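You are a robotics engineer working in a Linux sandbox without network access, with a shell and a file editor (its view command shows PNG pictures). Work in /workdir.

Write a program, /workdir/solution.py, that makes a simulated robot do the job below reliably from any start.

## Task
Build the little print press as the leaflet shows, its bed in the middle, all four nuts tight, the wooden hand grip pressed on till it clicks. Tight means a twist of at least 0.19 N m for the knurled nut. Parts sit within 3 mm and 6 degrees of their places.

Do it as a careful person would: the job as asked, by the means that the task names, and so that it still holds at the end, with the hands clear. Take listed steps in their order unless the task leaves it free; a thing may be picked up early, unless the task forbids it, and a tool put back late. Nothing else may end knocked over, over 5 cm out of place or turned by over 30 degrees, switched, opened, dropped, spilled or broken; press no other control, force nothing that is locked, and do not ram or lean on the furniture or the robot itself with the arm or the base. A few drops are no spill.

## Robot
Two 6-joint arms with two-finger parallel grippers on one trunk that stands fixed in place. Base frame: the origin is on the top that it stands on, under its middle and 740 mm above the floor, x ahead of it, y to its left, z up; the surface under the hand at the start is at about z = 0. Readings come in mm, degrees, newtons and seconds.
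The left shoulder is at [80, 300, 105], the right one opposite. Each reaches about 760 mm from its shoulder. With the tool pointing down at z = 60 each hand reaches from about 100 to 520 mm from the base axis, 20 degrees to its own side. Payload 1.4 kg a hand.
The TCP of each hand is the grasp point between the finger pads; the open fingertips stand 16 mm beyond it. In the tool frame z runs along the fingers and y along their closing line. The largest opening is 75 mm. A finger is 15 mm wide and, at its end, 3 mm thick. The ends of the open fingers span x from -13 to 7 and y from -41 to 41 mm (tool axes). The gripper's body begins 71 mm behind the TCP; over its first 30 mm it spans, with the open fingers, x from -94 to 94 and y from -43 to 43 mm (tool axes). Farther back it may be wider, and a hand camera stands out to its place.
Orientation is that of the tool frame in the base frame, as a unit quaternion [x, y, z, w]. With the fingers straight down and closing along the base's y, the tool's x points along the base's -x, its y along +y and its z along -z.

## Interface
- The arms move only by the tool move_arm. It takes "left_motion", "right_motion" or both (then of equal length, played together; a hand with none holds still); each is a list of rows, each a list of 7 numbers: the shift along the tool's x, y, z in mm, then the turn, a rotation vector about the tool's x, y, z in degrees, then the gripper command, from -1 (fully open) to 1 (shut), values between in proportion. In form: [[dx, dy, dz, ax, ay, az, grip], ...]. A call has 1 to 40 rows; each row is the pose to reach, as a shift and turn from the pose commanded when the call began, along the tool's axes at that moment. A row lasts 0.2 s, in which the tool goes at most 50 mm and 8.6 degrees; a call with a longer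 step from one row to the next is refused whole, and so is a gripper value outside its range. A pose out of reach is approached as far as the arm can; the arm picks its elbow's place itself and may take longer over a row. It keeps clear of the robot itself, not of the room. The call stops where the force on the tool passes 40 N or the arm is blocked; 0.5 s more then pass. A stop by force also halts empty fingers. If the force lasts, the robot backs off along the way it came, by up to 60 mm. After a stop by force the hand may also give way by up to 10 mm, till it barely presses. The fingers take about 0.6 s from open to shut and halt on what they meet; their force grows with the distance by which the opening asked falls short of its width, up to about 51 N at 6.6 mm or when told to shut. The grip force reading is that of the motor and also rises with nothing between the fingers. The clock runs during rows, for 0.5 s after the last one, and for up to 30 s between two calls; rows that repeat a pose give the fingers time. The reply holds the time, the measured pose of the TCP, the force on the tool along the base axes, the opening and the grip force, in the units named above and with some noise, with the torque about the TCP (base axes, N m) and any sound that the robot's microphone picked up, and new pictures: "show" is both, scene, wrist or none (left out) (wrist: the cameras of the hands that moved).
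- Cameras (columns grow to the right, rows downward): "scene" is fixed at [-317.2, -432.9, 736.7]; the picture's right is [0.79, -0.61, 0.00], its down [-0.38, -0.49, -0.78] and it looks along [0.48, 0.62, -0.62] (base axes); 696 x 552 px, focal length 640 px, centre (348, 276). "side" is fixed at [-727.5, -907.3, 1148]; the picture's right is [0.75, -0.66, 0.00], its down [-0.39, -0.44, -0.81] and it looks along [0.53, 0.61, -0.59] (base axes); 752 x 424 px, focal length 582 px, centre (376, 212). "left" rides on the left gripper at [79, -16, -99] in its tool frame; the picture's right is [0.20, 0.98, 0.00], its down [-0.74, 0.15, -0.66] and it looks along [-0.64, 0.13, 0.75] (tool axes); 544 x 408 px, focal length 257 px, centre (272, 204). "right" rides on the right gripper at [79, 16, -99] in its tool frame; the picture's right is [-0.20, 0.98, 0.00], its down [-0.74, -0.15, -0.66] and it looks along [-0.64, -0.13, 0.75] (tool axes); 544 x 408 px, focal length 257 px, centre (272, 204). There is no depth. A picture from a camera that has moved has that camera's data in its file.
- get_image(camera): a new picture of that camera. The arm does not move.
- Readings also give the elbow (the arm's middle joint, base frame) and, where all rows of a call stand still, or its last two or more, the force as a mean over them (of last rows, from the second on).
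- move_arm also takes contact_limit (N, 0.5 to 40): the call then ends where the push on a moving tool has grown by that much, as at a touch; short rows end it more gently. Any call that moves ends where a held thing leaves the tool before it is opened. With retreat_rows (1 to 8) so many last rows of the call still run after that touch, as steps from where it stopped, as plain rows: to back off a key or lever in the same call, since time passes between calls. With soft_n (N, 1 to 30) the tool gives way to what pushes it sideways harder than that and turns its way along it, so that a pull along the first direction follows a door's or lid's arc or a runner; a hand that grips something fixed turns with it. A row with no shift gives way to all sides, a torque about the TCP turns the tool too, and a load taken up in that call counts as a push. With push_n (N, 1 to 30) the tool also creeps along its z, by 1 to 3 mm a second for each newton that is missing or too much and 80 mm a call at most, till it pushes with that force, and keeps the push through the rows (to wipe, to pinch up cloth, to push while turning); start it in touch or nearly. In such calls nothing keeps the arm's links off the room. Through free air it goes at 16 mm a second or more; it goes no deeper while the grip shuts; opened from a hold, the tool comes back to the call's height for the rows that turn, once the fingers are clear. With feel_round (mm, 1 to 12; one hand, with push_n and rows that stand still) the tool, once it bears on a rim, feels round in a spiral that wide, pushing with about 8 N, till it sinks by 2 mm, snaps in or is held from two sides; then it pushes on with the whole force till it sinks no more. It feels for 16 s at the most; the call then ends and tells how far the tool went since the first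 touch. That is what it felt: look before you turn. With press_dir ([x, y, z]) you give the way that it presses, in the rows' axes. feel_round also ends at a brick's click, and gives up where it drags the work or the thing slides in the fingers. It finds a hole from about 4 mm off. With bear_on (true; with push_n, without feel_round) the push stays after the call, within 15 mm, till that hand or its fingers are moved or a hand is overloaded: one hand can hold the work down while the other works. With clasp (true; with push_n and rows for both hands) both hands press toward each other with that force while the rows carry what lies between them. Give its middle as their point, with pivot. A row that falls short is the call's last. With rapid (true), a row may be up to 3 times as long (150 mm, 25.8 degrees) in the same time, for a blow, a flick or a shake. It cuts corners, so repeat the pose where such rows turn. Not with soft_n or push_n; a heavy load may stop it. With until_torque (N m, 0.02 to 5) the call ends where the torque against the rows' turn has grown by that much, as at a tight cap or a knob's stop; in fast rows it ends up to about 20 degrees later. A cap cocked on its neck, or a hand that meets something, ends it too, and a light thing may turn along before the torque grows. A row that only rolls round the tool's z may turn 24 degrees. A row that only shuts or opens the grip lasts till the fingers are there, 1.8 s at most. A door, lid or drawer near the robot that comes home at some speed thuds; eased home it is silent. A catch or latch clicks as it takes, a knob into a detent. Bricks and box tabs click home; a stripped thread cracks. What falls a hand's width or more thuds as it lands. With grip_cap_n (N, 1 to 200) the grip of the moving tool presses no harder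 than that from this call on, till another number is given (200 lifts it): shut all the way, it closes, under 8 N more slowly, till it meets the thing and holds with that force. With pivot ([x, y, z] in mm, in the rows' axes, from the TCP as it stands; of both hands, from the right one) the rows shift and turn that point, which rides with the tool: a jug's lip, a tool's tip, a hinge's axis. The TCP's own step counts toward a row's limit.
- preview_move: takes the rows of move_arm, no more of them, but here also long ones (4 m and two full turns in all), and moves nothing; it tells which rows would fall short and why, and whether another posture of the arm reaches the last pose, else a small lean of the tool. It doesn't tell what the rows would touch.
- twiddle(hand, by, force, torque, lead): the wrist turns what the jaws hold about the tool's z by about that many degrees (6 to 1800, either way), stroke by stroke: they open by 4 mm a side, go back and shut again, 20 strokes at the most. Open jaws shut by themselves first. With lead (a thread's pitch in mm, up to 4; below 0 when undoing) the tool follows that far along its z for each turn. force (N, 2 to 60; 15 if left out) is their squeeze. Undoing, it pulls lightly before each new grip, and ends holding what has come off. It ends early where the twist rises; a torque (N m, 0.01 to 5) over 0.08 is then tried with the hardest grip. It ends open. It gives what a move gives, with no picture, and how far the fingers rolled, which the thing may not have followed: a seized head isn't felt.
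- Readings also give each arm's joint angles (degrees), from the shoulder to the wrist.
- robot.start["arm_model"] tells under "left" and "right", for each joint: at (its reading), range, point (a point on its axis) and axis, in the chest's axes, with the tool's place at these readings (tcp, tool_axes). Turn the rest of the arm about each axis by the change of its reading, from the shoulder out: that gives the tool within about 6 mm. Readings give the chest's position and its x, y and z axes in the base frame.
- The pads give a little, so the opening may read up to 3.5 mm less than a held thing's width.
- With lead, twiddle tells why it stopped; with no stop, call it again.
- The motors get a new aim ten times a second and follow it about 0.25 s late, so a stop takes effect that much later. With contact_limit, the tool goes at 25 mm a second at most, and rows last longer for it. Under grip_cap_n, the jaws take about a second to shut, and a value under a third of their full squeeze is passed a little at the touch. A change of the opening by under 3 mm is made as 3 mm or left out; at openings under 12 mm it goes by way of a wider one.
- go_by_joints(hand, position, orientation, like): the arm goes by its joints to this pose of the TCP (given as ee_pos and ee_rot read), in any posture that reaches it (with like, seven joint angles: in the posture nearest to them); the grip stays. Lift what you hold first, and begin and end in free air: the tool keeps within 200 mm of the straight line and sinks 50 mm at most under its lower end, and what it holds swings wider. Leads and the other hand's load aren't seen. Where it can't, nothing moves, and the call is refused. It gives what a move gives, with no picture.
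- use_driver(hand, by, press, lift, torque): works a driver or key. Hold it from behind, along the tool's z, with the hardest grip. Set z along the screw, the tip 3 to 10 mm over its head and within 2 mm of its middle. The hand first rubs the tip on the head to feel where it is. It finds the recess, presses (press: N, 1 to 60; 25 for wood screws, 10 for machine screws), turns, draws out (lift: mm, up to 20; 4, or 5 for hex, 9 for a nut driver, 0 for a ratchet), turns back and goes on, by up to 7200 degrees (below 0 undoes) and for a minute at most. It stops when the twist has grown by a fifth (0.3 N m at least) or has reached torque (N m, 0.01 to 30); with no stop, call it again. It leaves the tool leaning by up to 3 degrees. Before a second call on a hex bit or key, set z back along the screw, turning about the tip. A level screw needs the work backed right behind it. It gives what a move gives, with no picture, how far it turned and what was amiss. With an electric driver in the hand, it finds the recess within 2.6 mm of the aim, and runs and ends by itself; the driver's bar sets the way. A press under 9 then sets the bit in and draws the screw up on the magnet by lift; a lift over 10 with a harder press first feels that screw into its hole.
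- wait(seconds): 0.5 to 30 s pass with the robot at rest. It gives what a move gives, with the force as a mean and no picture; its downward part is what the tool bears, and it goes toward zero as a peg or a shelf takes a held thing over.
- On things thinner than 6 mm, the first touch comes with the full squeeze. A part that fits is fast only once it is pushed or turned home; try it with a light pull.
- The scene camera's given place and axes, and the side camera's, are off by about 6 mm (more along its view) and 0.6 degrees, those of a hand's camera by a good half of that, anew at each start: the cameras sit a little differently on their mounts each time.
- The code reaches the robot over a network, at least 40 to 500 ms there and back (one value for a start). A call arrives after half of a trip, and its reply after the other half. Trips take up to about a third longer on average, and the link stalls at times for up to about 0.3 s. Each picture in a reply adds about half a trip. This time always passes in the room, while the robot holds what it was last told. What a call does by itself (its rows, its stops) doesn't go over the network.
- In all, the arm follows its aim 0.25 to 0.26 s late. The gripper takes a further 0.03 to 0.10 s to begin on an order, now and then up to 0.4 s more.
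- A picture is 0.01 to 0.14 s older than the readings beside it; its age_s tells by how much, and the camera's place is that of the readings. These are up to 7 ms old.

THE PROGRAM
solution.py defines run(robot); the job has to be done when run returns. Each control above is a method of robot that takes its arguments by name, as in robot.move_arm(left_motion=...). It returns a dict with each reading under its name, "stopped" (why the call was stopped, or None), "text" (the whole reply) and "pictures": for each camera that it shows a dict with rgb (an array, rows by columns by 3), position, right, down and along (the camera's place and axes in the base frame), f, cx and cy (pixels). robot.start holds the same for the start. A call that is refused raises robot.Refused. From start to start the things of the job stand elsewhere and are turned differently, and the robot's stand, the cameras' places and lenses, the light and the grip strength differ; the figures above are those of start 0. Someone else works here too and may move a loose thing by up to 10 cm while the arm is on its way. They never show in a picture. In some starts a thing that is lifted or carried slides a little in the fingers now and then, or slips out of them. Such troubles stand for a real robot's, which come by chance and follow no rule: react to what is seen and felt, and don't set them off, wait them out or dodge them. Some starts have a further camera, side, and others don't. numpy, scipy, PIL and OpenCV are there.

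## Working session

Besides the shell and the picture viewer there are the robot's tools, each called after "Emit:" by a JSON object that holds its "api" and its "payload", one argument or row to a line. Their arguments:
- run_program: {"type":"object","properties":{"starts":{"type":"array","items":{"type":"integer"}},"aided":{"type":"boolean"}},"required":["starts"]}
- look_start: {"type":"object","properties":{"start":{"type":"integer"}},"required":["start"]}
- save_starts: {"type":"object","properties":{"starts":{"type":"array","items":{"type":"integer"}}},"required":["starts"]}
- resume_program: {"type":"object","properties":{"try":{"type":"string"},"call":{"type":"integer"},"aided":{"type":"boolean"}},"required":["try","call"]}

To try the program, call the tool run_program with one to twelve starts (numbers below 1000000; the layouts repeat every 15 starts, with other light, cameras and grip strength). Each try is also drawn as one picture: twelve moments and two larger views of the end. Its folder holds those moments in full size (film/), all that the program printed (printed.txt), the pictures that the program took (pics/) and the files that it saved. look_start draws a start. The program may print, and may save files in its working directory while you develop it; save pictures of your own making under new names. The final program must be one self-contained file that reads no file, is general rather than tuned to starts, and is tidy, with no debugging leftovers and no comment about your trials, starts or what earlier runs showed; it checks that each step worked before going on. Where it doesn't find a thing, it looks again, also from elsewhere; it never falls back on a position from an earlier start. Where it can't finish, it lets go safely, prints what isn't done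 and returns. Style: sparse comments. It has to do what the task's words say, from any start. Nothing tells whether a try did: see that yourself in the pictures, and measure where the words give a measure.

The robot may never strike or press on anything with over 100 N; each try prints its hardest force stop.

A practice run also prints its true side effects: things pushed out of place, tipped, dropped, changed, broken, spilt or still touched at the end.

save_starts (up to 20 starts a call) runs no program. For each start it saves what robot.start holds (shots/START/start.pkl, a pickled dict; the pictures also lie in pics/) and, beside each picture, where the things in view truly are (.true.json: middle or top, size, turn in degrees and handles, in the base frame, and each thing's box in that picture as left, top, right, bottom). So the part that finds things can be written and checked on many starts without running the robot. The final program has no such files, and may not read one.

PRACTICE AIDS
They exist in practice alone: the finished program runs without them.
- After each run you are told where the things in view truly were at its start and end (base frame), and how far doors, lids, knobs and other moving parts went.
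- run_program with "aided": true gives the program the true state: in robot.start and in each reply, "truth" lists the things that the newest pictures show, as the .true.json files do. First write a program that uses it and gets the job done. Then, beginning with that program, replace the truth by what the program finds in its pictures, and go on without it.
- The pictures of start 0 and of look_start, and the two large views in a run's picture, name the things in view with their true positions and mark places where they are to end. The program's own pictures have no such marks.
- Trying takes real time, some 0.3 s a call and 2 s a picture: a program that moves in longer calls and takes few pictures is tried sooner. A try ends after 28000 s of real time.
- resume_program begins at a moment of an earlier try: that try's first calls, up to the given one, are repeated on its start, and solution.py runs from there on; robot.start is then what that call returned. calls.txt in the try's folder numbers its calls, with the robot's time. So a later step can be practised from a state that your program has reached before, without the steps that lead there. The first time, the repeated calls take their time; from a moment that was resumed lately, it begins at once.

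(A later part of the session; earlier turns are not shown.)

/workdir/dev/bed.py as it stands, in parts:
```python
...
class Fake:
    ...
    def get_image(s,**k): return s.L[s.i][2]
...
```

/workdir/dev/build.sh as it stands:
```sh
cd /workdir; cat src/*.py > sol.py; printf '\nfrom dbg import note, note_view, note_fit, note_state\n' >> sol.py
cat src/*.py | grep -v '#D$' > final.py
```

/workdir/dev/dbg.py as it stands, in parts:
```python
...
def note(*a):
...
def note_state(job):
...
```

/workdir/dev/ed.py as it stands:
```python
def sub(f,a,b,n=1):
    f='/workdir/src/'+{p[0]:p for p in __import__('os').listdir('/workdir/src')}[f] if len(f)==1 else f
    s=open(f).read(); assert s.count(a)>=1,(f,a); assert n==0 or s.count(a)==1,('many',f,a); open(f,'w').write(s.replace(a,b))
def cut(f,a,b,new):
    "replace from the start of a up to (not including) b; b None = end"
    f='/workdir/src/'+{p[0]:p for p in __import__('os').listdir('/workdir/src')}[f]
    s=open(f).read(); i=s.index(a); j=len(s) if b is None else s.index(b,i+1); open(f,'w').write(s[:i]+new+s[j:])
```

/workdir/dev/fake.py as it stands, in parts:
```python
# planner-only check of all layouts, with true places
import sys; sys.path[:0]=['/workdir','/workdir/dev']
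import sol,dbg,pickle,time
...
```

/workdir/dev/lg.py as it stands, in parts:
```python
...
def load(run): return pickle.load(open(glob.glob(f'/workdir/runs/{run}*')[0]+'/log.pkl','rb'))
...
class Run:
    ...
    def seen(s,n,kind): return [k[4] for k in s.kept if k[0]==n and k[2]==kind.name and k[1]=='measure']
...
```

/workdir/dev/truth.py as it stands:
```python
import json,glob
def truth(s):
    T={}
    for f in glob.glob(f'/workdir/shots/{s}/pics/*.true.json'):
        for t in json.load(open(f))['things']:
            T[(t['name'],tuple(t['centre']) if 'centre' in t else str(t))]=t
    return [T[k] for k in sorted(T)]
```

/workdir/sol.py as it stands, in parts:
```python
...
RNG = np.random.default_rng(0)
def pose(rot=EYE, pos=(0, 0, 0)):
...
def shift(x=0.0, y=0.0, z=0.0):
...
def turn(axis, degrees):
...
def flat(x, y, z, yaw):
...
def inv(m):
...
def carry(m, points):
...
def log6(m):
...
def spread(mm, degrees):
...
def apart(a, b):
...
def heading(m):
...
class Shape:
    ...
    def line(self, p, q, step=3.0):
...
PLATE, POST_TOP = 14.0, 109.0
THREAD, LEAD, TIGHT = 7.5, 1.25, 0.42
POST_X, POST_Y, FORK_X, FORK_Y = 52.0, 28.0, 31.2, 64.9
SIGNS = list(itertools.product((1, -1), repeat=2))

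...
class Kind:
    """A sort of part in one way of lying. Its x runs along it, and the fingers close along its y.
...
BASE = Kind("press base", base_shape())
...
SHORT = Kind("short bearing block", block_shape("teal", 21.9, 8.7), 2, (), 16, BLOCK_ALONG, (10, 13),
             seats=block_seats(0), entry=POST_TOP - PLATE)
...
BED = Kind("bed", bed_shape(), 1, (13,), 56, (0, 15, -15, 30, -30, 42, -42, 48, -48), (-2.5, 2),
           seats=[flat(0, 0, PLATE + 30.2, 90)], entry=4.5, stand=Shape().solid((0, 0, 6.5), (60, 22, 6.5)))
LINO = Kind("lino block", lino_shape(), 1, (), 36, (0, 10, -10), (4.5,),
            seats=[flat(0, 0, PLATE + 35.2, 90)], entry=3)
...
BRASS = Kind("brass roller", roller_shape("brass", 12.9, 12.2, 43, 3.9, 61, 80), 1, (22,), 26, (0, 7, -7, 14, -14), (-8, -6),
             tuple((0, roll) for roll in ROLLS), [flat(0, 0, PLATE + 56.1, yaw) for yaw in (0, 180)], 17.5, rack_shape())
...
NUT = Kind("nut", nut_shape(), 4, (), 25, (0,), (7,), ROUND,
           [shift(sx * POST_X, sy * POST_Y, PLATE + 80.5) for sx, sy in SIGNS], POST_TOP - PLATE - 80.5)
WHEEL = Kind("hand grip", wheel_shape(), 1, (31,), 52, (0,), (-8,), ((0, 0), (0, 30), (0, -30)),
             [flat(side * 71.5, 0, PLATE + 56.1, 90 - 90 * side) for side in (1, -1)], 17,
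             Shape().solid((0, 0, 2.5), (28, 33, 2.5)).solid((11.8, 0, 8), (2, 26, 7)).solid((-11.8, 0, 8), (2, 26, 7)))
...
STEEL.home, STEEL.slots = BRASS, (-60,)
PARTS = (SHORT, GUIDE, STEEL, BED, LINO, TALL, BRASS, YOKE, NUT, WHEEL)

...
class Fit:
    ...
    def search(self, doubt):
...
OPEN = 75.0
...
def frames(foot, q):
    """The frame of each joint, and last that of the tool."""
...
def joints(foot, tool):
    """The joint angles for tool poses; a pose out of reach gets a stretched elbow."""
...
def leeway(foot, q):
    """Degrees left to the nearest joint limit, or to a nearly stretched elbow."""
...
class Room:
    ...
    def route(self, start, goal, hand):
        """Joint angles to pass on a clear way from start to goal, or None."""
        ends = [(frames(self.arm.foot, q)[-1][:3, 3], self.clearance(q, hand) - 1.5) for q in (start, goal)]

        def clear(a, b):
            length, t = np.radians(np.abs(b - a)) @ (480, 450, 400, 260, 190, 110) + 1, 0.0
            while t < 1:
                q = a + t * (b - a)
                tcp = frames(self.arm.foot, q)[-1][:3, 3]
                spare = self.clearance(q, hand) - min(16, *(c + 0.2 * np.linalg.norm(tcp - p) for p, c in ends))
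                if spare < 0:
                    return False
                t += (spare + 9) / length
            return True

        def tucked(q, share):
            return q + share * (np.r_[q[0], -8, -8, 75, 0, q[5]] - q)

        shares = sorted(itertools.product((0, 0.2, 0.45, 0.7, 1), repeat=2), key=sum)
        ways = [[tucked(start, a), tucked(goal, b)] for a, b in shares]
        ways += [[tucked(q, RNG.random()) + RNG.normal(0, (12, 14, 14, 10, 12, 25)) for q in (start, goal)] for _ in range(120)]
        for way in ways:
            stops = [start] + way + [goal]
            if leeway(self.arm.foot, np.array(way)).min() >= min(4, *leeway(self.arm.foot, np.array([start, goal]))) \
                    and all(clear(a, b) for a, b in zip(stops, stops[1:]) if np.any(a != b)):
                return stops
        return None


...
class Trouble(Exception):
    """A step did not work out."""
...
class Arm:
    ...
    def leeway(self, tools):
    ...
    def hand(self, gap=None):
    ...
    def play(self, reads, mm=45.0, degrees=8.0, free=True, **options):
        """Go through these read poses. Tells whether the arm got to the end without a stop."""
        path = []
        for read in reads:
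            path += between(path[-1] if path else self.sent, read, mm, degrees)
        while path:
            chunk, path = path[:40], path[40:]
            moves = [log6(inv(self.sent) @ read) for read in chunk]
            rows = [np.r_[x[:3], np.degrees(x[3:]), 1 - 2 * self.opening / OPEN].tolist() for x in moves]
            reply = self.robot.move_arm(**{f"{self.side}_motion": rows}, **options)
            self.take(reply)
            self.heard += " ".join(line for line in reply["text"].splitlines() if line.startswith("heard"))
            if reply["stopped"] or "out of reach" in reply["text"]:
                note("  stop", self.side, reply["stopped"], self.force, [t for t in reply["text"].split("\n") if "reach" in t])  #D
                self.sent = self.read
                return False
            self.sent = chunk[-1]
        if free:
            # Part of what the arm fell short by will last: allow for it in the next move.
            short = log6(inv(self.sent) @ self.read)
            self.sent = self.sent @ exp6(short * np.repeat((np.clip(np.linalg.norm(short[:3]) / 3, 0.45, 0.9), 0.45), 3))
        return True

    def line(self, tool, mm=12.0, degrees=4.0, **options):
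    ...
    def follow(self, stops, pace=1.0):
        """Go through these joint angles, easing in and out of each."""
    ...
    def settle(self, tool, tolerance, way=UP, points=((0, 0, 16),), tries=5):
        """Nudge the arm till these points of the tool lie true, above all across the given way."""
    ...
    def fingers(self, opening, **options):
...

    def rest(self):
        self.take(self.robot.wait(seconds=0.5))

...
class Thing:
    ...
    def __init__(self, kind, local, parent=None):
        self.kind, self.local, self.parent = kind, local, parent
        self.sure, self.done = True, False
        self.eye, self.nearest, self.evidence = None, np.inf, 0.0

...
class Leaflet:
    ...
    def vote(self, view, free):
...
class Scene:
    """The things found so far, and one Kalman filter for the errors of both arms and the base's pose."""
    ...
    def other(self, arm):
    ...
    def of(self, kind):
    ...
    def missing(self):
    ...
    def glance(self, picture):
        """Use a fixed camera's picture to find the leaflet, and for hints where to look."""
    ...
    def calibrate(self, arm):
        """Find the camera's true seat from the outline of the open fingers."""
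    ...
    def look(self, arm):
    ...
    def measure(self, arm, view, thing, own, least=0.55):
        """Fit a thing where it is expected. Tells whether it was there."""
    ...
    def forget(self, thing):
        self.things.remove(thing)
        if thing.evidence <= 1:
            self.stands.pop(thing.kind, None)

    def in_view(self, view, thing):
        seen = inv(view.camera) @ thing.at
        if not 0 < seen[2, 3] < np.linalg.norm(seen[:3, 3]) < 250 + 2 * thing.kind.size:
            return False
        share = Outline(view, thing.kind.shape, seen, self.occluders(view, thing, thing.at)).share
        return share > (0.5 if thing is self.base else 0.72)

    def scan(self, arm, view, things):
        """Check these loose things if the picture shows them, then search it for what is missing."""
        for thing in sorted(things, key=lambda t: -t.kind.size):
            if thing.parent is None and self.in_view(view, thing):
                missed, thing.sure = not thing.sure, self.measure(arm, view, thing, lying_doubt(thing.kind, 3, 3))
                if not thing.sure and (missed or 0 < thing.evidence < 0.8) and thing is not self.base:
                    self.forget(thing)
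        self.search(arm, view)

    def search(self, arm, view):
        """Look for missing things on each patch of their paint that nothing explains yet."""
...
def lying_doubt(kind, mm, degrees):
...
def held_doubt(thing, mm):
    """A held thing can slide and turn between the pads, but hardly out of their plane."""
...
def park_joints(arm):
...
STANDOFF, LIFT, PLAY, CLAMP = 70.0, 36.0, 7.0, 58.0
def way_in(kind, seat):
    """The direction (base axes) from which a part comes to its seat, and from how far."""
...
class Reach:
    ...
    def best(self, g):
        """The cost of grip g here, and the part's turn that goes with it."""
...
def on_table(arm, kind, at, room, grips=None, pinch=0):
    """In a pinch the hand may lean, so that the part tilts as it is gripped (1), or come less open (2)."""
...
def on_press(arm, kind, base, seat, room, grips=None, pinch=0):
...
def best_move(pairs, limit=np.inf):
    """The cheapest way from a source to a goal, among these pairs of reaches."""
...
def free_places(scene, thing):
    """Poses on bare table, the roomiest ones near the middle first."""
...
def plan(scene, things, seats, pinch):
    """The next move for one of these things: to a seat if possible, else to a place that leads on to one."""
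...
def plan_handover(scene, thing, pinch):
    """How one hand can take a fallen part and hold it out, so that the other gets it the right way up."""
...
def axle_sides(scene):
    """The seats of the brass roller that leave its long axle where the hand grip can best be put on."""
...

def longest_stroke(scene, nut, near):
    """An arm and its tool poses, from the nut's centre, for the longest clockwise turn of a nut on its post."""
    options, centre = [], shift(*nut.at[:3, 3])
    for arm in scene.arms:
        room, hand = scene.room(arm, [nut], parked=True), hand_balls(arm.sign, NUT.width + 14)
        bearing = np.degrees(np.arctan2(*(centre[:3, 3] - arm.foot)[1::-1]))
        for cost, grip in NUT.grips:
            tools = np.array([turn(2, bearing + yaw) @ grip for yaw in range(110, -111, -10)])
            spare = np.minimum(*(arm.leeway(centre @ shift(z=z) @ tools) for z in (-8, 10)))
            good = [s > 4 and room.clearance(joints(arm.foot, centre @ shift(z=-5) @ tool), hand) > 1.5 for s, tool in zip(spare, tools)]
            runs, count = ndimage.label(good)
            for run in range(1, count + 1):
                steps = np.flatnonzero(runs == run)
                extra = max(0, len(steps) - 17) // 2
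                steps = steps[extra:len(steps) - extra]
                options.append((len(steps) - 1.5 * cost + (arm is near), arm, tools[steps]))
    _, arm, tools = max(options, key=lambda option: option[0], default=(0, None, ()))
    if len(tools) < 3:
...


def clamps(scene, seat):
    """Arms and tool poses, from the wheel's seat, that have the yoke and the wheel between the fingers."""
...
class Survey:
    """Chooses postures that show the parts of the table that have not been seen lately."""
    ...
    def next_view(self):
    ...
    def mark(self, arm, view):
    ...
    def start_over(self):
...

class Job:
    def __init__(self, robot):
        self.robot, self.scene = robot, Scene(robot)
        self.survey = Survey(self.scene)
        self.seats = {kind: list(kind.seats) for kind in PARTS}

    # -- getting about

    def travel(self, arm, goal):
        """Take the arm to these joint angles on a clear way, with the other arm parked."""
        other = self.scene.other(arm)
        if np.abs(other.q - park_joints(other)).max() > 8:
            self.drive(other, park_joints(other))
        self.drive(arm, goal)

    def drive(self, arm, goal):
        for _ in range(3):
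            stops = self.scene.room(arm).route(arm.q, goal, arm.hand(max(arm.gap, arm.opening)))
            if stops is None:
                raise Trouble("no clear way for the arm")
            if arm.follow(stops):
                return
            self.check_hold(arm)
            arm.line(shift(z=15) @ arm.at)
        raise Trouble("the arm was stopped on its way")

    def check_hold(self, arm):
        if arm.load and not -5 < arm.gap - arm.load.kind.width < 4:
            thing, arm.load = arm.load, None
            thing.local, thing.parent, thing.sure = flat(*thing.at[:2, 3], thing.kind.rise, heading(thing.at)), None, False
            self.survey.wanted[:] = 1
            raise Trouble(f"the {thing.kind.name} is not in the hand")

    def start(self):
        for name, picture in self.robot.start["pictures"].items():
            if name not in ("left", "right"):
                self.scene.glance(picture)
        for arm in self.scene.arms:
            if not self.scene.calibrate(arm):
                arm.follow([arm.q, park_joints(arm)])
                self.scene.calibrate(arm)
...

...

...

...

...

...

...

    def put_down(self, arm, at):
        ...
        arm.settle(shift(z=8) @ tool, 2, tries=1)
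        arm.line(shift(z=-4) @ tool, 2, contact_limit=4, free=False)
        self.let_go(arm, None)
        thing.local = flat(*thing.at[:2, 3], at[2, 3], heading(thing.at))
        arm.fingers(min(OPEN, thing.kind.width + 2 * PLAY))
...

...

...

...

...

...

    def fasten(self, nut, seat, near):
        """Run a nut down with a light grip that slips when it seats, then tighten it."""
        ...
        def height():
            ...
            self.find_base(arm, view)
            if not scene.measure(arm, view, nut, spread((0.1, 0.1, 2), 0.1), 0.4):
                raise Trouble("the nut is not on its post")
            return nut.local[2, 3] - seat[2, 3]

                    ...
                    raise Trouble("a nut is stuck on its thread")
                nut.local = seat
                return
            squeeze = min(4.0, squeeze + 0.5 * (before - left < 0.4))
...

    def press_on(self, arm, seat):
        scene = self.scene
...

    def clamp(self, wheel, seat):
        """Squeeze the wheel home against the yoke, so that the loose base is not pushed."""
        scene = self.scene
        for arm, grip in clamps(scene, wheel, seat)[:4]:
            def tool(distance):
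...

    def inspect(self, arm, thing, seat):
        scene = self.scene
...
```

```bash
cd /workdir; cat > /tmp/e6.py <<'E'
import sys; sys.path.insert(0,'/workdir/dev')
from ed import *
cut('d','        shares = sorted(',None,'''        def allowed(q):
            return leeway(foot, q) >= min(4, leeway(foot, start), leeway(foot, goal))

        for a, b in sorted(itertools.product((0, 0.2, 0.45, 0.7, 1), repeat=2), key=sum):
            stops = [start, tucked(start, a), tucked(goal, b), goal]
            if all(map(allowed, stops)) and all(clear(p, q) for p, q in zip(stops, stops[1:]) if np.any(p != q)):
                return stops
        # Else grow a tree of ways from each end till the two meet.
        trees = [[start]], [[goal]]
        for step in range(700):
            near, far = trees[step % 2], trees[1 - step % 2]
            way = near[RNG.integers(len(near))]
            if RNG.random() < 0.4:
                q = joints(foot, shift(*RNG.normal((0, 0, 40), 22)) @ frames(foot, way[-1])[-1])
            else:
                q = tucked(way[-1], RNG.random() / 2) + RNG.normal(0, (14, 10, 10, 8, 12, 22)) * RNG.random()
            if allowed(q) and clear(way[-1], q):
                near.append(way + [q])
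                rest = min(far, key=lambda other: np.abs(other[-1] - q).max() + RNG.uniform(0, 30))
                if clear(q, rest[-1]):
                    stops = near[-1] + rest[::-1]
                    return stops[::-1] if step % 2 else stops
        return None
''')
sub('d','''        ends = [(frames(self.arm.foot, q)[-1][:3, 3], self''','''        foot = self.arm.foot
        ends = [(frames(foot, q)[-1][:3, 3], self''')
sub('d','''tcp = frames(self.arm.foot, q)[-1]''','''tcp = frames(foot, q)[-1]''')
sub('e','''            reply = self.robot.move_arm(**{f"{self.side}_motion": rows}, **options)
''','''            try:
                reply = self.robot.move_arm(**{f"{self.side}_motion": rows}, **options)
            except self.robot.Refused as refusal:
                raise Trouble(f"a move was refused: {refusal}") from None
''')
sub('f','''        self.sure, self.done = True, False
        self.eye, self.nearest, self.evidence = None, np.inf, 0.0''','''        self.sure, self.done, self.seat = True, False, None
        self.eye, self.nearest, self.evidence = None, np.inf, 0.0''')
sub('f','''        return share > (0.5 if thing is self.base else 0.72)''','''        return share > (0.5 if self.base in (thing, thing.parent or thing) else 0.72)''')
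cut('f','        for thing in sorted(things, key=lambda t: -t.kind.size):','        self.search(arm, view)\n\n    def search','''        for thing in sorted(things, key=lambda t: -t.kind.size):
            if (thing.parent is None or not thing.sure) and self.in_view(view, thing):
                own = spread(3, 3) if thing.parent else lying_doubt(thing.kind, 3, 3)
                missed, thing.sure = not thing.sure, self.measure(arm, view, thing, own)
                if not thing.sure and (missed or 0 < thing.evidence < 0.8) and thing is not self.base:
                    self.forget(thing)
''')
sub('f','''        if thing.evidence <= 1:
            self.stands.pop(thing.kind, None)
''','''        if thing.evidence <= 1:
            self.stands.pop(thing.kind, None)
        else:
            self.hints += [(thing.kind.family, carry(shift(*thing.at[:2, 3]) @ turn(2, a), (70, 0, 8))) for a in range(0, 360, 60)]
''')
sub('b','''SIGNS = list(''','''SIGNS = list(''')
sub('b','''PARTS = (SHORT,''','''BED_ENDS = Kind("bed", BED.shape, 1, (), 56, (79, -79, 70, -70), (2, 5.5))
PARTS = (SHORT,''')
cut('h','class Job:','    def fasten(','''class Job:
    def __init__(self, robot):
        self.robot, self.scene = robot, Scene(robot)
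        self.survey = Survey(self.scene)
        self.seats = {kind: list(kind.seats) for kind in PARTS}

    # -- getting about

    def travel(self, arm, goal):
        """Take the arm to these joint angles on a clear way, with the other arm parked."""
        self.park(self.scene.other(arm))
        self.drive(arm, goal)

    def park(self, arm):
        if np.abs(arm.q - park_joints(arm)).max() > 8:
            self.drive(arm, park_joints(arm))

    def drive(self, arm, goal, skip=()):
        for _ in range(3):
            stops = self.scene.room(arm, skip).route(arm.q, goal, arm.hand(max(arm.gap, arm.opening)))
            if stops is None:
                raise Trouble("no clear way for the arm")
            arrived = arm.follow(stops)
            arm.check_hold()
            if arrived:
                return
            arm.line(shift(z=15) @ arm.at)
        raise Trouble("the arm was stopped on its way")

    # -- looking

    def start(self):
        scene = self.scene
        for name, picture in self.robot.start["pictures"].items():
            if name not in ("left", "right"):
                scene.glance(picture)
        for arm in scene.arms:
            calibrated = scene.calibrate(arm)
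            arm.follow([arm.q, park_joints(arm)])
            if not calibrated:
                scene.calibrate(arm)
        self.overlook()
        self.explore(lambda: not scene.missing(), 20)

    def overlook(self):
        self.scene.glance(self.robot.get_image(camera="scene")["pictures"]["scene"])

    def explore(self, enough, limit):
        scene = self.scene
        for _ in range(limit):
            choice = None if enough() else self.survey.next_view()
            if choice is None:
                break
            arm, q = choice
            arm.opening = OPEN
            self.travel(arm, q)
            view = scene.look(arm)
            scene.leaflet.vote(view, view.free > 0)
            scene.scan(arm, view, scene.things)
            self.survey.mark(arm, view)

    def find_base(self, arm, view):
        scene = self.scene
        if not any(scene.measure(arm, view, scene.base, lying_doubt(BASE, *d), 0.45) for d in ((0.3, 0.15), (8, 4))):
            scene.base.sure = False
            scene.search(arm, view)
            self.survey.start_over()
            raise Trouble("the base is not where it was")

    def follow_bed(self, arm, view, mm=0.7):
        bed = self.scene.of(BED)[0]
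        found = self.scene.measure(arm, view, bed, spread((mm, 0.5, 0.3), (0.2, 0.2, 0.4)), 0.45)
        bed.local = flat(*bed.local[:2, 3], BED.seats[0][2, 3], heading(bed.local))
        return found

    def sight(self, arm, base=True):
        """Measure the held thing, and the base with it."""
        scene, thing = self.scene, arm.load
        view = scene.look(arm)
        arm.check_hold()
        if base:
            self.find_base(arm, view)
            if thing.kind is LINO:
                self.follow_bed(arm, view)
        if not any(scene.measure(arm, view, thing, held_doubt(thing, mm), 0.48) for mm in (2, 7, 14)):
            thing.sure = False
            raise Trouble(f"the {thing.kind.name} cannot be made out in the hand")

    def target(self, kind, seat):
        """A seat as it truly is: that of the lino goes with the bed."""
        return self.scene.of(BED)[0].local @ inv(BED.seats[0]) @ seat if kind is LINO else seat

    def offset(self, thing, seat):
        """How far a part's ends are from their places at most, as last seen."""
        ends = [(side * thing.kind.span, 0, 0) for side in (1, -1)]
        return np.abs(carry(inv(self.scene.base.at @ self.target(thing.kind, seat)) @ thing.at, ends) - ends).max(0)

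    # -- picking up and putting down

    def pick(self, move):
        """Take the thing as planned. Tells False where it has to be planned anew."""
        scene, source = self.scene, move.source
        arm, thing, kind, planned = source.arm, source.thing, source.kind, source.at @ move.take
        arm.opening = OPEN
        self.travel(arm, joints(arm.foot, planned @ move.grip @ shift(z=-STANDOFF)))
        view = scene.look(arm)
        if kind.family in scene.fallen and thing.nearest > 230 and not thing.parent:
            # From afar, the ways in which it may lie are hard to tell apart.
            thing.sure, thing.nearest = False, 0
            scene.search(arm, view)
            if thing not in scene.things:
                scene.things[-1].nearest = 0
                return False
        thing.sure = scene.measure(arm, view, thing, spread(2, 2) if thing.parent else lying_doubt(kind, 4, 4))
        scene.scan(arm, view, [t for t in scene.things if t is not thing and apart(t.at, planned)[0] < 110 + t.kind.size / 2])
        if not thing.sure or apart(thing.at, planned)[0] > 15:
            self.survey.start_over()
            return False
        reach = on_table(arm, kind, thing.at, scene.room(arm, [thing]), [move.grip], source.pinch)
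        turns = [apart(thing.at @ m, planned)[1] for m, _ in reach.turns]
        if min(turns) > 15 or not np.isfinite(reach.cost(0, np.argmin(turns))):
            return False
        at = thing.at @ reach.turns[np.argmin(turns)][0]
        self.grasp(arm, kind, at @ move.grip, reach.opening)
        lift = LIFT if thing.parent is None else POST_TOP + 17 + kind.rise - at[2, 3]
        held = inv(arm.at) @ at
        thing.local, thing.parent, arm.load = shift(held[0, 3], 0, held[2, 3]) @ pose(move.grip[:3, :3].T), arm, thing
        arm.line(shift(z=lift) @ arm.at, 8)
        arm.check_hold()
        return True

    def grasp(self, arm, kind, tool, opening):
        """From the standoff, close the fingers on a part."""
        arm.opening = opening
        arm.line(tool @ shift(z=-30))
        arm.settle(tool @ shift(z=-30), 1.5, tool[:3, 2], tries=2)
        if not arm.line(tool, 8, contact_limit=8):
            short = -(inv(tool) @ arm.at)[2, 3]
            if short > 7:
                arm.line(tool @ shift(z=-STANDOFF))
                raise Trouble(f"the fingers met something on the way to the {kind.name}")
            tool = tool @ shift(z=-short - 1.5)
        arm.settle(tool, 0.8, tool[:3, 0], tries=2)
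        arm.fingers(0)
        note("GRIP", kind.name, "gap", arm.gap, "off", log6(inv(tool) @ arm.at)[:3])  #D
        if not arm.holds(kind):
            arm.fingers(opening)
            arm.line(tool @ shift(z=-STANDOFF))
            raise Trouble(f"the fingers missed the {kind.name}")

    def let_go(self, arm, parent, local):
        thing, arm.load = arm.load, None
        thing.parent, thing.local = parent, local
        arm.fingers(min(OPEN, thing.kind.width + 7))

    def put_down(self, arm, at):
        thing = arm.load
        self.travel(arm, joints(arm.foot, shift(z=LIFT) @ at @ inv(thing.local)))
        if thing.sure:
            self.sight(arm, base=False)
        tool = at @ inv(thing.local)
        if thing.sure:
            arm.line(shift(z=8) @ tool)
            arm.settle(shift(z=8) @ tool, 2, tries=1)
        arm.line(shift(z=-4) @ tool, 2, contact_limit=4, free=False)
        arm.check_hold()
        self.let_go(arm, None, flat(*thing.at[:2, 3], at[2, 3], heading(thing.at)))
        thing.eye = None
        arm.fingers(min(OPEN, thing.kind.width + 2 * PLAY))
        arm.line(arm.at @ shift(z=-STANDOFF))

    def lay_down(self, arm):
        """Put the held thing on the table, wherever this grip allows."""
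        thing, room = arm.load, self.scene.room(arm, parked=True)
        for count, at in enumerate(itertools.islice(free_places(self.scene, thing), 900)):
            cost, put = on_table(arm, thing.kind, at, room, [inv(thing.local)]).best(0)
            if cost < 1 + count / 50:
                return self.put_down(arm, at @ put)
        raise Trouble(f"no place to put the {thing.kind.name} down")

    def empty(self, arm):
        """After trouble: lay down what the hand still holds, or note that it fell."""
        thing = arm.load
        for _ in range(2):
            if arm.load and arm.gap > 3:
                thing.sure &= arm.holds(thing.kind)
                try:
                    self.lay_down(arm)
                except Trouble as trouble:
                    print(f"Trouble: {trouble}.")
        if arm.load:
            if arm.gap > 3:
                arm.line(shift(z=-thing.at[2, 3]) @ arm.at, 4, contact_limit=5, free=False)
            self.let_go(arm, None, flat(*thing.at[:2, 3], thing.kind.rise, heading(thing.at)))
            thing.sure, thing.eye = False, None
            arm.line(arm.at @ shift(z=-25))
        if not thing.sure:
            self.scene.fallen.add(thing.kind.family)
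            self.survey.start_over()
            self.overlook()

    def turn_over(self, handover):
        """Pass a fallen part to the other hand, which puts it down the right way up."""
        scene, giver, thing = self.scene, handover.move.source.arm, handover.move.source.thing
        taker, kind, (m, grip) = scene.other(giver), thing.kind, handover.grip
        if not self.pick(handover.move):
            return
        self.travel(giver, joints(giver.foot, handover.tool))
        self.sight(giver, base=False)
        taker.opening = OPEN
        self.drive(taker, joints(taker.foot, thing.at @ kind.frame @ m @ grip @ shift(z=-STANDOFF)))
        view = scene.look(taker)
        giver.rest()
        giver.check_hold()
        if not scene.measure(taker, view, thing, held_doubt(thing, 1.5), 0.45):
            raise Trouble(f"the {kind.name} cannot be made out in the other hand")
        at = thing.at @ kind.frame @ m
        self.grasp(taker, kind.family, at @ grip, min(OPEN, kind.family.width + 2 * PLAY))
        held = inv(taker.at) @ at
        thing.kind, thing.parent, taker.load, giver.load = kind.family, taker, thing, None
        thing.local, thing.nearest = shift(held[0, 3], 0, held[2, 3]) @ pose(grip[:3, :3].T), 0
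        giver.fingers(min(OPEN, kind.width + 12))
        giver.line(giver.at @ shift(z=-45))
        self.lay_down(taker)

    # -- fitting

    def insert(self, arm, seat):
        """Bring the held part onto its guides and along them, till it is nearly on its seat."""
        base, thing, kind = self.scene.base, arm.load, arm.load.kind
        way, rise = way_in(kind, seat)
        goal, slack = STOPS.get(kind, (0.0, np.clip(kind.entry / 2.5, 2.2, 8)))

        def tool(distance, nudge=np.eye(4)):
            return base.at @ shift(*(way * distance)) @ self.target(kind, seat) @ nudge @ inv(thing.local)

        def distance():
            return (inv(base.at) @ thing.at - seat)[:3, 3] @ way

        def fits():
            reach = on_press(arm, kind, base, seat, self.scene.room(arm), [inv(thing.local)])
            reach.margin = -0.7
            return np.isfinite(reach.cost(0, 0))

        self.travel(arm, joints(arm.foot, tool(rise)))
        self.sight(arm)
        if rise > kind.entry + 25:
            arm.settle(tool(rise), 2, tries=2)
        for attempt in range(14):
            if not fits():
                raise Trouble(f"the {kind.name} has slid in the fingers")
            u, v, yaw = RNG.uniform(-1, 1, 3) * min(2.0, 0.3 * attempt)
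            nudge = shift(0, u, v) if kind is WHEEL else flat(u, 0.8 * v, 0, yaw)
            arm.line(tool(kind.entry + 5), 8)
            self.sight(arm)
            ends = carry(thing.local, [(side * kind.span, 0, 0) for side in (1, -1)])
            miss = arm.settle(tool(kind.entry + 2.5, nudge), 0.65, base.at[:3, :3] @ way, ends)
            first = max(goal - 1.5, kind.entry - 7)
            arm.line(tool(first, nudge), 2, contact_limit=5, free=False)
            note("peck", kind.name, "miss", miss, "dist", distance(), "aim", first, arm.force)  #D
            arm.check_hold()
            if distance() < first + 3:
                for _ in range(3):
                    if distance() > goal + 8:
                        arm.line(tool(goal + 5), 5, contact_limit=8, free=False)
                if goal - 0.5 < distance() < goal + 8:
                    arm.line(tool(goal - 1.5), 2, contact_limit=4, free=False)
                self.sight(arm)
                note("down", kind.name, distance(), self.offset(thing, seat), arm.force)  #D
                # A part that is well within its guides slides the last bit by itself.
                if np.all(self.offset(thing, shift(*(way * goal)) @ seat) < np.where(np.abs(way) > 0.5, slack, 2.5)):
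                    return
        raise Trouble(f"the {kind.name} does not go onto its guides")

    def deliver(self, arm, seat, put):
        """Put the held part on its guides and let go."""
        scene, thing, kind = self.scene, arm.load, arm.load.kind
        way, rise = way_in(kind, seat)
        try:
            self.insert(arm, seat @ put)
        except Trouble as trouble:
            away = (inv(scene.base.at) @ thing.at - seat)[:3, 3]
            if np.linalg.norm(away - way * (away @ way)) > 12 or away @ way > rise + 10:
                raise
            if arm.gap > 3:
                arm.line(shift(*scene.base.at[:3, :3] @ way * (rise - away @ way)) @ arm.at, 6)
                raise
            print(f"Trouble: {trouble}.")
            scene.fallen.add(kind)
        self.let_go(arm, scene.base, shift(*way * STOPS.get(kind, (0.0,))[0]) @ self.target(kind, seat))
        thing.seat, thing.sure = seat, True
        arm.line(arm.at @ shift(z=-50) if kind is WHEEL else shift(z=rise - STOPS.get(kind, (0.0,))[0]) @ arm.at, 10)
        arm.fingers(OPEN if kind is not NUT else NUT.width + 12)
        if kind is NUT and kind not in scene.fallen:
            return
        view = scene.look(arm)
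        self.find_base(arm, view)
        if kind is LINO:
            self.follow_bed(arm, view)
        thing.sure = any(scene.measure(arm, view, thing, spread(*d), 0.5) for d in ((1.5, 1), (5, 5)))
        note("inspect", kind.name, thing.sure, log6(inv(self.target(kind, seat)) @ thing.local)[:3], self.offset(thing, seat))  #D
        if not thing.sure:
            scene.fallen.add(kind)
            self.survey.start_over()

    def finish(self, thing):
        """Complete the step for a part that is on its guides. Tells False where it sits badly."""
        kind, seat, off = thing.kind, thing.seat, self.offset(thing, thing.seat)
        if kind is NUT:
            self.fasten(thing, seat)
        elif kind is WHEEL:
            self.clamp(thing, seat)
        elif np.any(off > (2.6, 2.6, 1.9 if kind is LINO else 3)):
            return False
        thing.local = flat(*thing.local[:2, 3], seat[2, 3], heading(thing.local)) if kind is BED else self.target(kind, seat)
        thing.done, self.seats[kind] = True, [other for other in self.seats[kind] if other is not seat]
        if kind is BRASS:
            self.seats[WHEEL] = [other for other in WHEEL.seats if other[0, 0] * seat[0, 0] > 0]
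        return True

''')
sub('h','''    def fasten(self, nut, seat, near):''','''    def fasten(self, nut, seat):''')
sub('h','''longest_stroke(scene, nut, near)''','''longest_stroke(scene, nut)''')
sub('g','''def longest_stroke(scene, nut, near):''','''def longest_stroke(scene, nut):''')
sub('g','''+ (arm is near), arm''','''+ (apart(arm.at, centre)[0] < 100), arm''')
sub('h','''0.1), 0.4):
                raise Trouble("the nut is not on its post")''','''0.1), 0.4):
                nut.sure = False
                raise Trouble("the nut is not on its post")''')
sub('h','''                nut.local = seat
                return''','''                return''')
cut('h','    def press_on(','    def clamp(','')
sub('h','''for arm, grip in clamps(scene, wheel, seat)[:4]:''','''for _, arm, grip in clamps(scene, seat)[:4]:''')
cut('h','    def inspect(',None,'''    def centre_bed(self):
        """Check that the bed is in the middle, and slide it there by one end if it is not."""
        scene, bed = self.scene, self.scene.of(BED)[0]
        for _ in range(6):
            reaches = [on_table(arm, BED_ENDS, bed.at, scene.room(arm, [bed], parked=True), pinch=2) for arm in scene.arms]
            move = best_move([(reach, reach) for reach in reaches])
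            if move is None:
                raise Trouble("no way to the bed's ends")
            arm = move.source.arm
            arm.opening = OPEN
            self.travel(arm, joints(arm.foot, bed.at @ move.take @ move.grip @ shift(z=-STANDOFF)))
            view = scene.look(arm)
            self.find_base(arm, view)
            if not any(self.follow_bed(arm, view, mm) for mm in (3, 12)):
                raise Trouble("the bed cannot be made out")
            off = bed.local[1, 3]
            note("BED", off)  #D
            if abs(off) < 1.6:
                return
            tool = bed.at @ move.take @ move.grip
            self.grasp(arm, BED, tool, move.source.opening)
            tool = shift(*-off * scene.base.at[:3, 1]) @ arm.at
            arm.line(tool, 2, contact_limit=10)
            arm.settle(tool, 0.5, tries=3)
            bed.local = shift(y=-off) @ bed.local
            arm.fingers(move.source.opening)
            arm.line(tool @ shift(z=-STANDOFF))
        raise Trouble("the bed does not stay in the middle")

    # -- the order of things

    def advance(self, kind):
        """Do the next thing that brings a part of this kind nearer to its seat."""
        scene = self.scene

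        def waiting():
            return [thing for thing in scene.of(kind) if thing.sure and not thing.done]

        self.explore(lambda: waiting() and scene.base and scene.base.sure, 12)
        if not (waiting() and scene.base and scene.base.sure):
            scene.fallen.add(kind)
            self.survey.start_over()
            raise Trouble(f"no {BASE.name if waiting() else kind.name} found")
        placed = [thing for thing in waiting() if thing.parent]
        if placed and self.finish(placed[0]):
            return
        if kind is BRASS and len(self.seats[kind]) > 1:
            self.seats[kind] = axle_sides(scene)
        upright = placed or [thing for thing in waiting() if thing.kind is kind]
        for pinch in range(3):
            move = upright and plan(scene, upright, self.seats[kind], pinch)
            if move:
                arm = move.source.arm
                note("PLAN", kind.name, arm.side, "cost", move.cost, "from", move.source.at[:3, 3], "to", move.goal.at[:3, 3], "grip", move.grip[:3, 3], np.degrees(np.arccos(-move.grip[2, 2])) * np.sign(-move.grip[2, 0]), move.goal.seat is not None, pinch)  #D
                if self.pick(move):
                    if move.goal.seat is None:
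                        self.put_down(arm, move.goal.at @ move.put)
                    else:
                        self.deliver(arm, move.goal.seat, move.put)
                return
            for thing in waiting():
                handover = thing.kind is not kind and plan_handover(scene, thing, pinch)
                if handover:
                    note("PLAN handover", kind.name, handover.cost, handover.tool[:3, 3], pinch)  #D
                    return self.turn_over(handover)
        for thing in upright:
            thing.sure = False
        self.survey.start_over()
        raise Trouble(f"no way to take the {kind.name} to its place")

    def persist(self, step, enough, troubles):
        """Repeat a step till it is done, clearing up after each trouble."""
        for _ in range(5 * troubles):
            if enough():
                return True
            note_state(self)  #D
            try:
                step()
            except Trouble as trouble:
                print(f"Trouble: {trouble}.")
                note("TROUBLE", trouble)  #D
                for arm in self.scene.arms:
                    if arm.load:
                        self.empty(arm)
                troubles -= 1
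                if not troubles:
                    break
        return enough()

    def build(self):
        """Follow the leaflet. Returns what is not done."""
        for step, kind in enumerate(PARTS):
            if not self.persist(lambda: self.advance(kind), lambda: sum(t.done for t in self.scene.of(kind)) == kind.count, 7 + 2 * kind.count):
                return [kind.name for kind in PARTS[step:]]
        for _ in range(3):
            try:
                self.centre_bed()
                return []
            except Trouble as trouble:
                print(f"Trouble: {trouble}.")
        return ["bed in the middle"]


def run(robot):
    job = Job(robot)
    left = [kind.name for kind in PARTS]
    try:
        job.start()
        left = job.build()
        for arm in job.scene.arms:
            job.park(arm)
    except Trouble as trouble:
        print(f"Trouble: {trouble}.")
    print("Not done: " + ", ".join(left) if left else "The press is built.")
''')
sub('e','''    def rest(self):''','''    def holds(self, kind):
        return -5 < self.gap - kind.width < 4

    def check_hold(self):
        if self.load and not self.holds(self.load.kind):
            raise Trouble(f"the {self.load.kind.name} has slipped")

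    def rest(self):''')
sub('h','''        arm.line(shift(z=-4) @ tool, 2, contact_limit=4, free=False)
        arm.check_hold()
''','''        arm.line(shift(z=-4) @ tool, 2, contact_limit=4, free=False)
        thing.sure &= arm.holds(thing.kind)
''')
sub('e','''        if self.load and not self.holds(self.load.kind):''','''        if self.load and not (self.holds(self.load.kind) if self.load.sure else self.gap > 3):''')
sub('b','''BED_ENDS = ''','''# How short of their seats these are let go, and how much more is allowed.
STOPS = {NUT: (THREAD, 3.0), WHEEL: (1.5, 3.5)}
BED_ENDS = ''')
E
python /tmp/e6.py && sh dev/build.sh && cat > dev/exp.py <<'E'
import dbg,sol
from dbg import note
from sol import *
def fresh(spy): sol.run(spy)
def resumed(job):
    note('LEFT',job.build())
    for arm in job.scene.arms: job.park(arm)
E
OMP_NUM_THREADS=1 python dev/fake.py 1 6 | sed 's/ | /|/g'; python -m pyflakes sol.py 2>&1 | head
```

```text
1 66s shorR 2.0/15|shorR 2.0/15|whitR 1.6/15|whitR 2.1/15|steeR 2.0/15|bedR 4.3/40|linoL 4.9/30|tallL 1.6/15|pinch1|tallL>T 4.9/8!r0!r1|tallR 0.1/15|sides2|brasR 0.3/8|yokeR 1.7/15|yokeL>T 0.5/8|yokeR 1.7/15|nutR 0.0/8|nutR 0.0/8|nutR 0.0/8|nutR 1.2/8|handR 3.1/-10
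6 27s shorL 2.0/15|shorL 2.0/15|whitR 0.1/15|whitR 2.1/15|steeR 0.4/22|bedL 5.9/22|linoL 2.8/22|tallL 0.1/15|tallL>T 3.3/-20|tallL 0.1/15|sides2|brasR 0.4/15|yokeL 1.7/15|yokeL 1.7/8|nutR 0.0/8|nutR 0.0/8|nutR 0.1/15|nutR 0.1/15|handR>T 0.3/0|handR 3.4/50
python3.13: No module named pyflakes
```

```bash
cd /workdir && ls && wc -l src/* && cat solution.py && cat dev/exp.py dev/build.sh
```

```text
__pycache__
dev
final.py
pics
runs
shots
sol.py
solution.py
src
src_ctx4
start0
v
   220 src/a_geom.py
   170 src/b_parts.py
   258 src/c_vision.py
   200 src/d_body.py
   142 src/e_arm.py
   339 src/f_scene.py
   281 src/g_plan.py
   532 src/h_job.py
  2142 total
import sys; sys.path[:0]=['/workdir','/workdir/dev']
import traceback, dbg, seed, exp
from sol import *
def run(robot):
    spy=dbg.Spy(robot)
    try:
        if robot.start['clock']>1: exp.resumed(dbg.load_state(open('/workdir/dev/resume.txt').read().strip(),spy))
        else: exp.fresh(spy)
    except Exception:
        dbg.note(traceback.format_exc()); print(traceback.format_exc()[-100:])
    finally: spy.save()
import dbg,sol
from dbg import note
from sol import *
def fresh(spy): sol.run(spy)
def resumed(job):
    note('LEFT',job.build())
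    for arm in job.scene.arms: job.park(arm)
cd /workdir; cat src/*.py > sol.py; printf '\nfrom dbg import note, note_view, note_fit, note_state\n' >> sol.py
cat src/*.py | grep -v '#D$' > final.py
```

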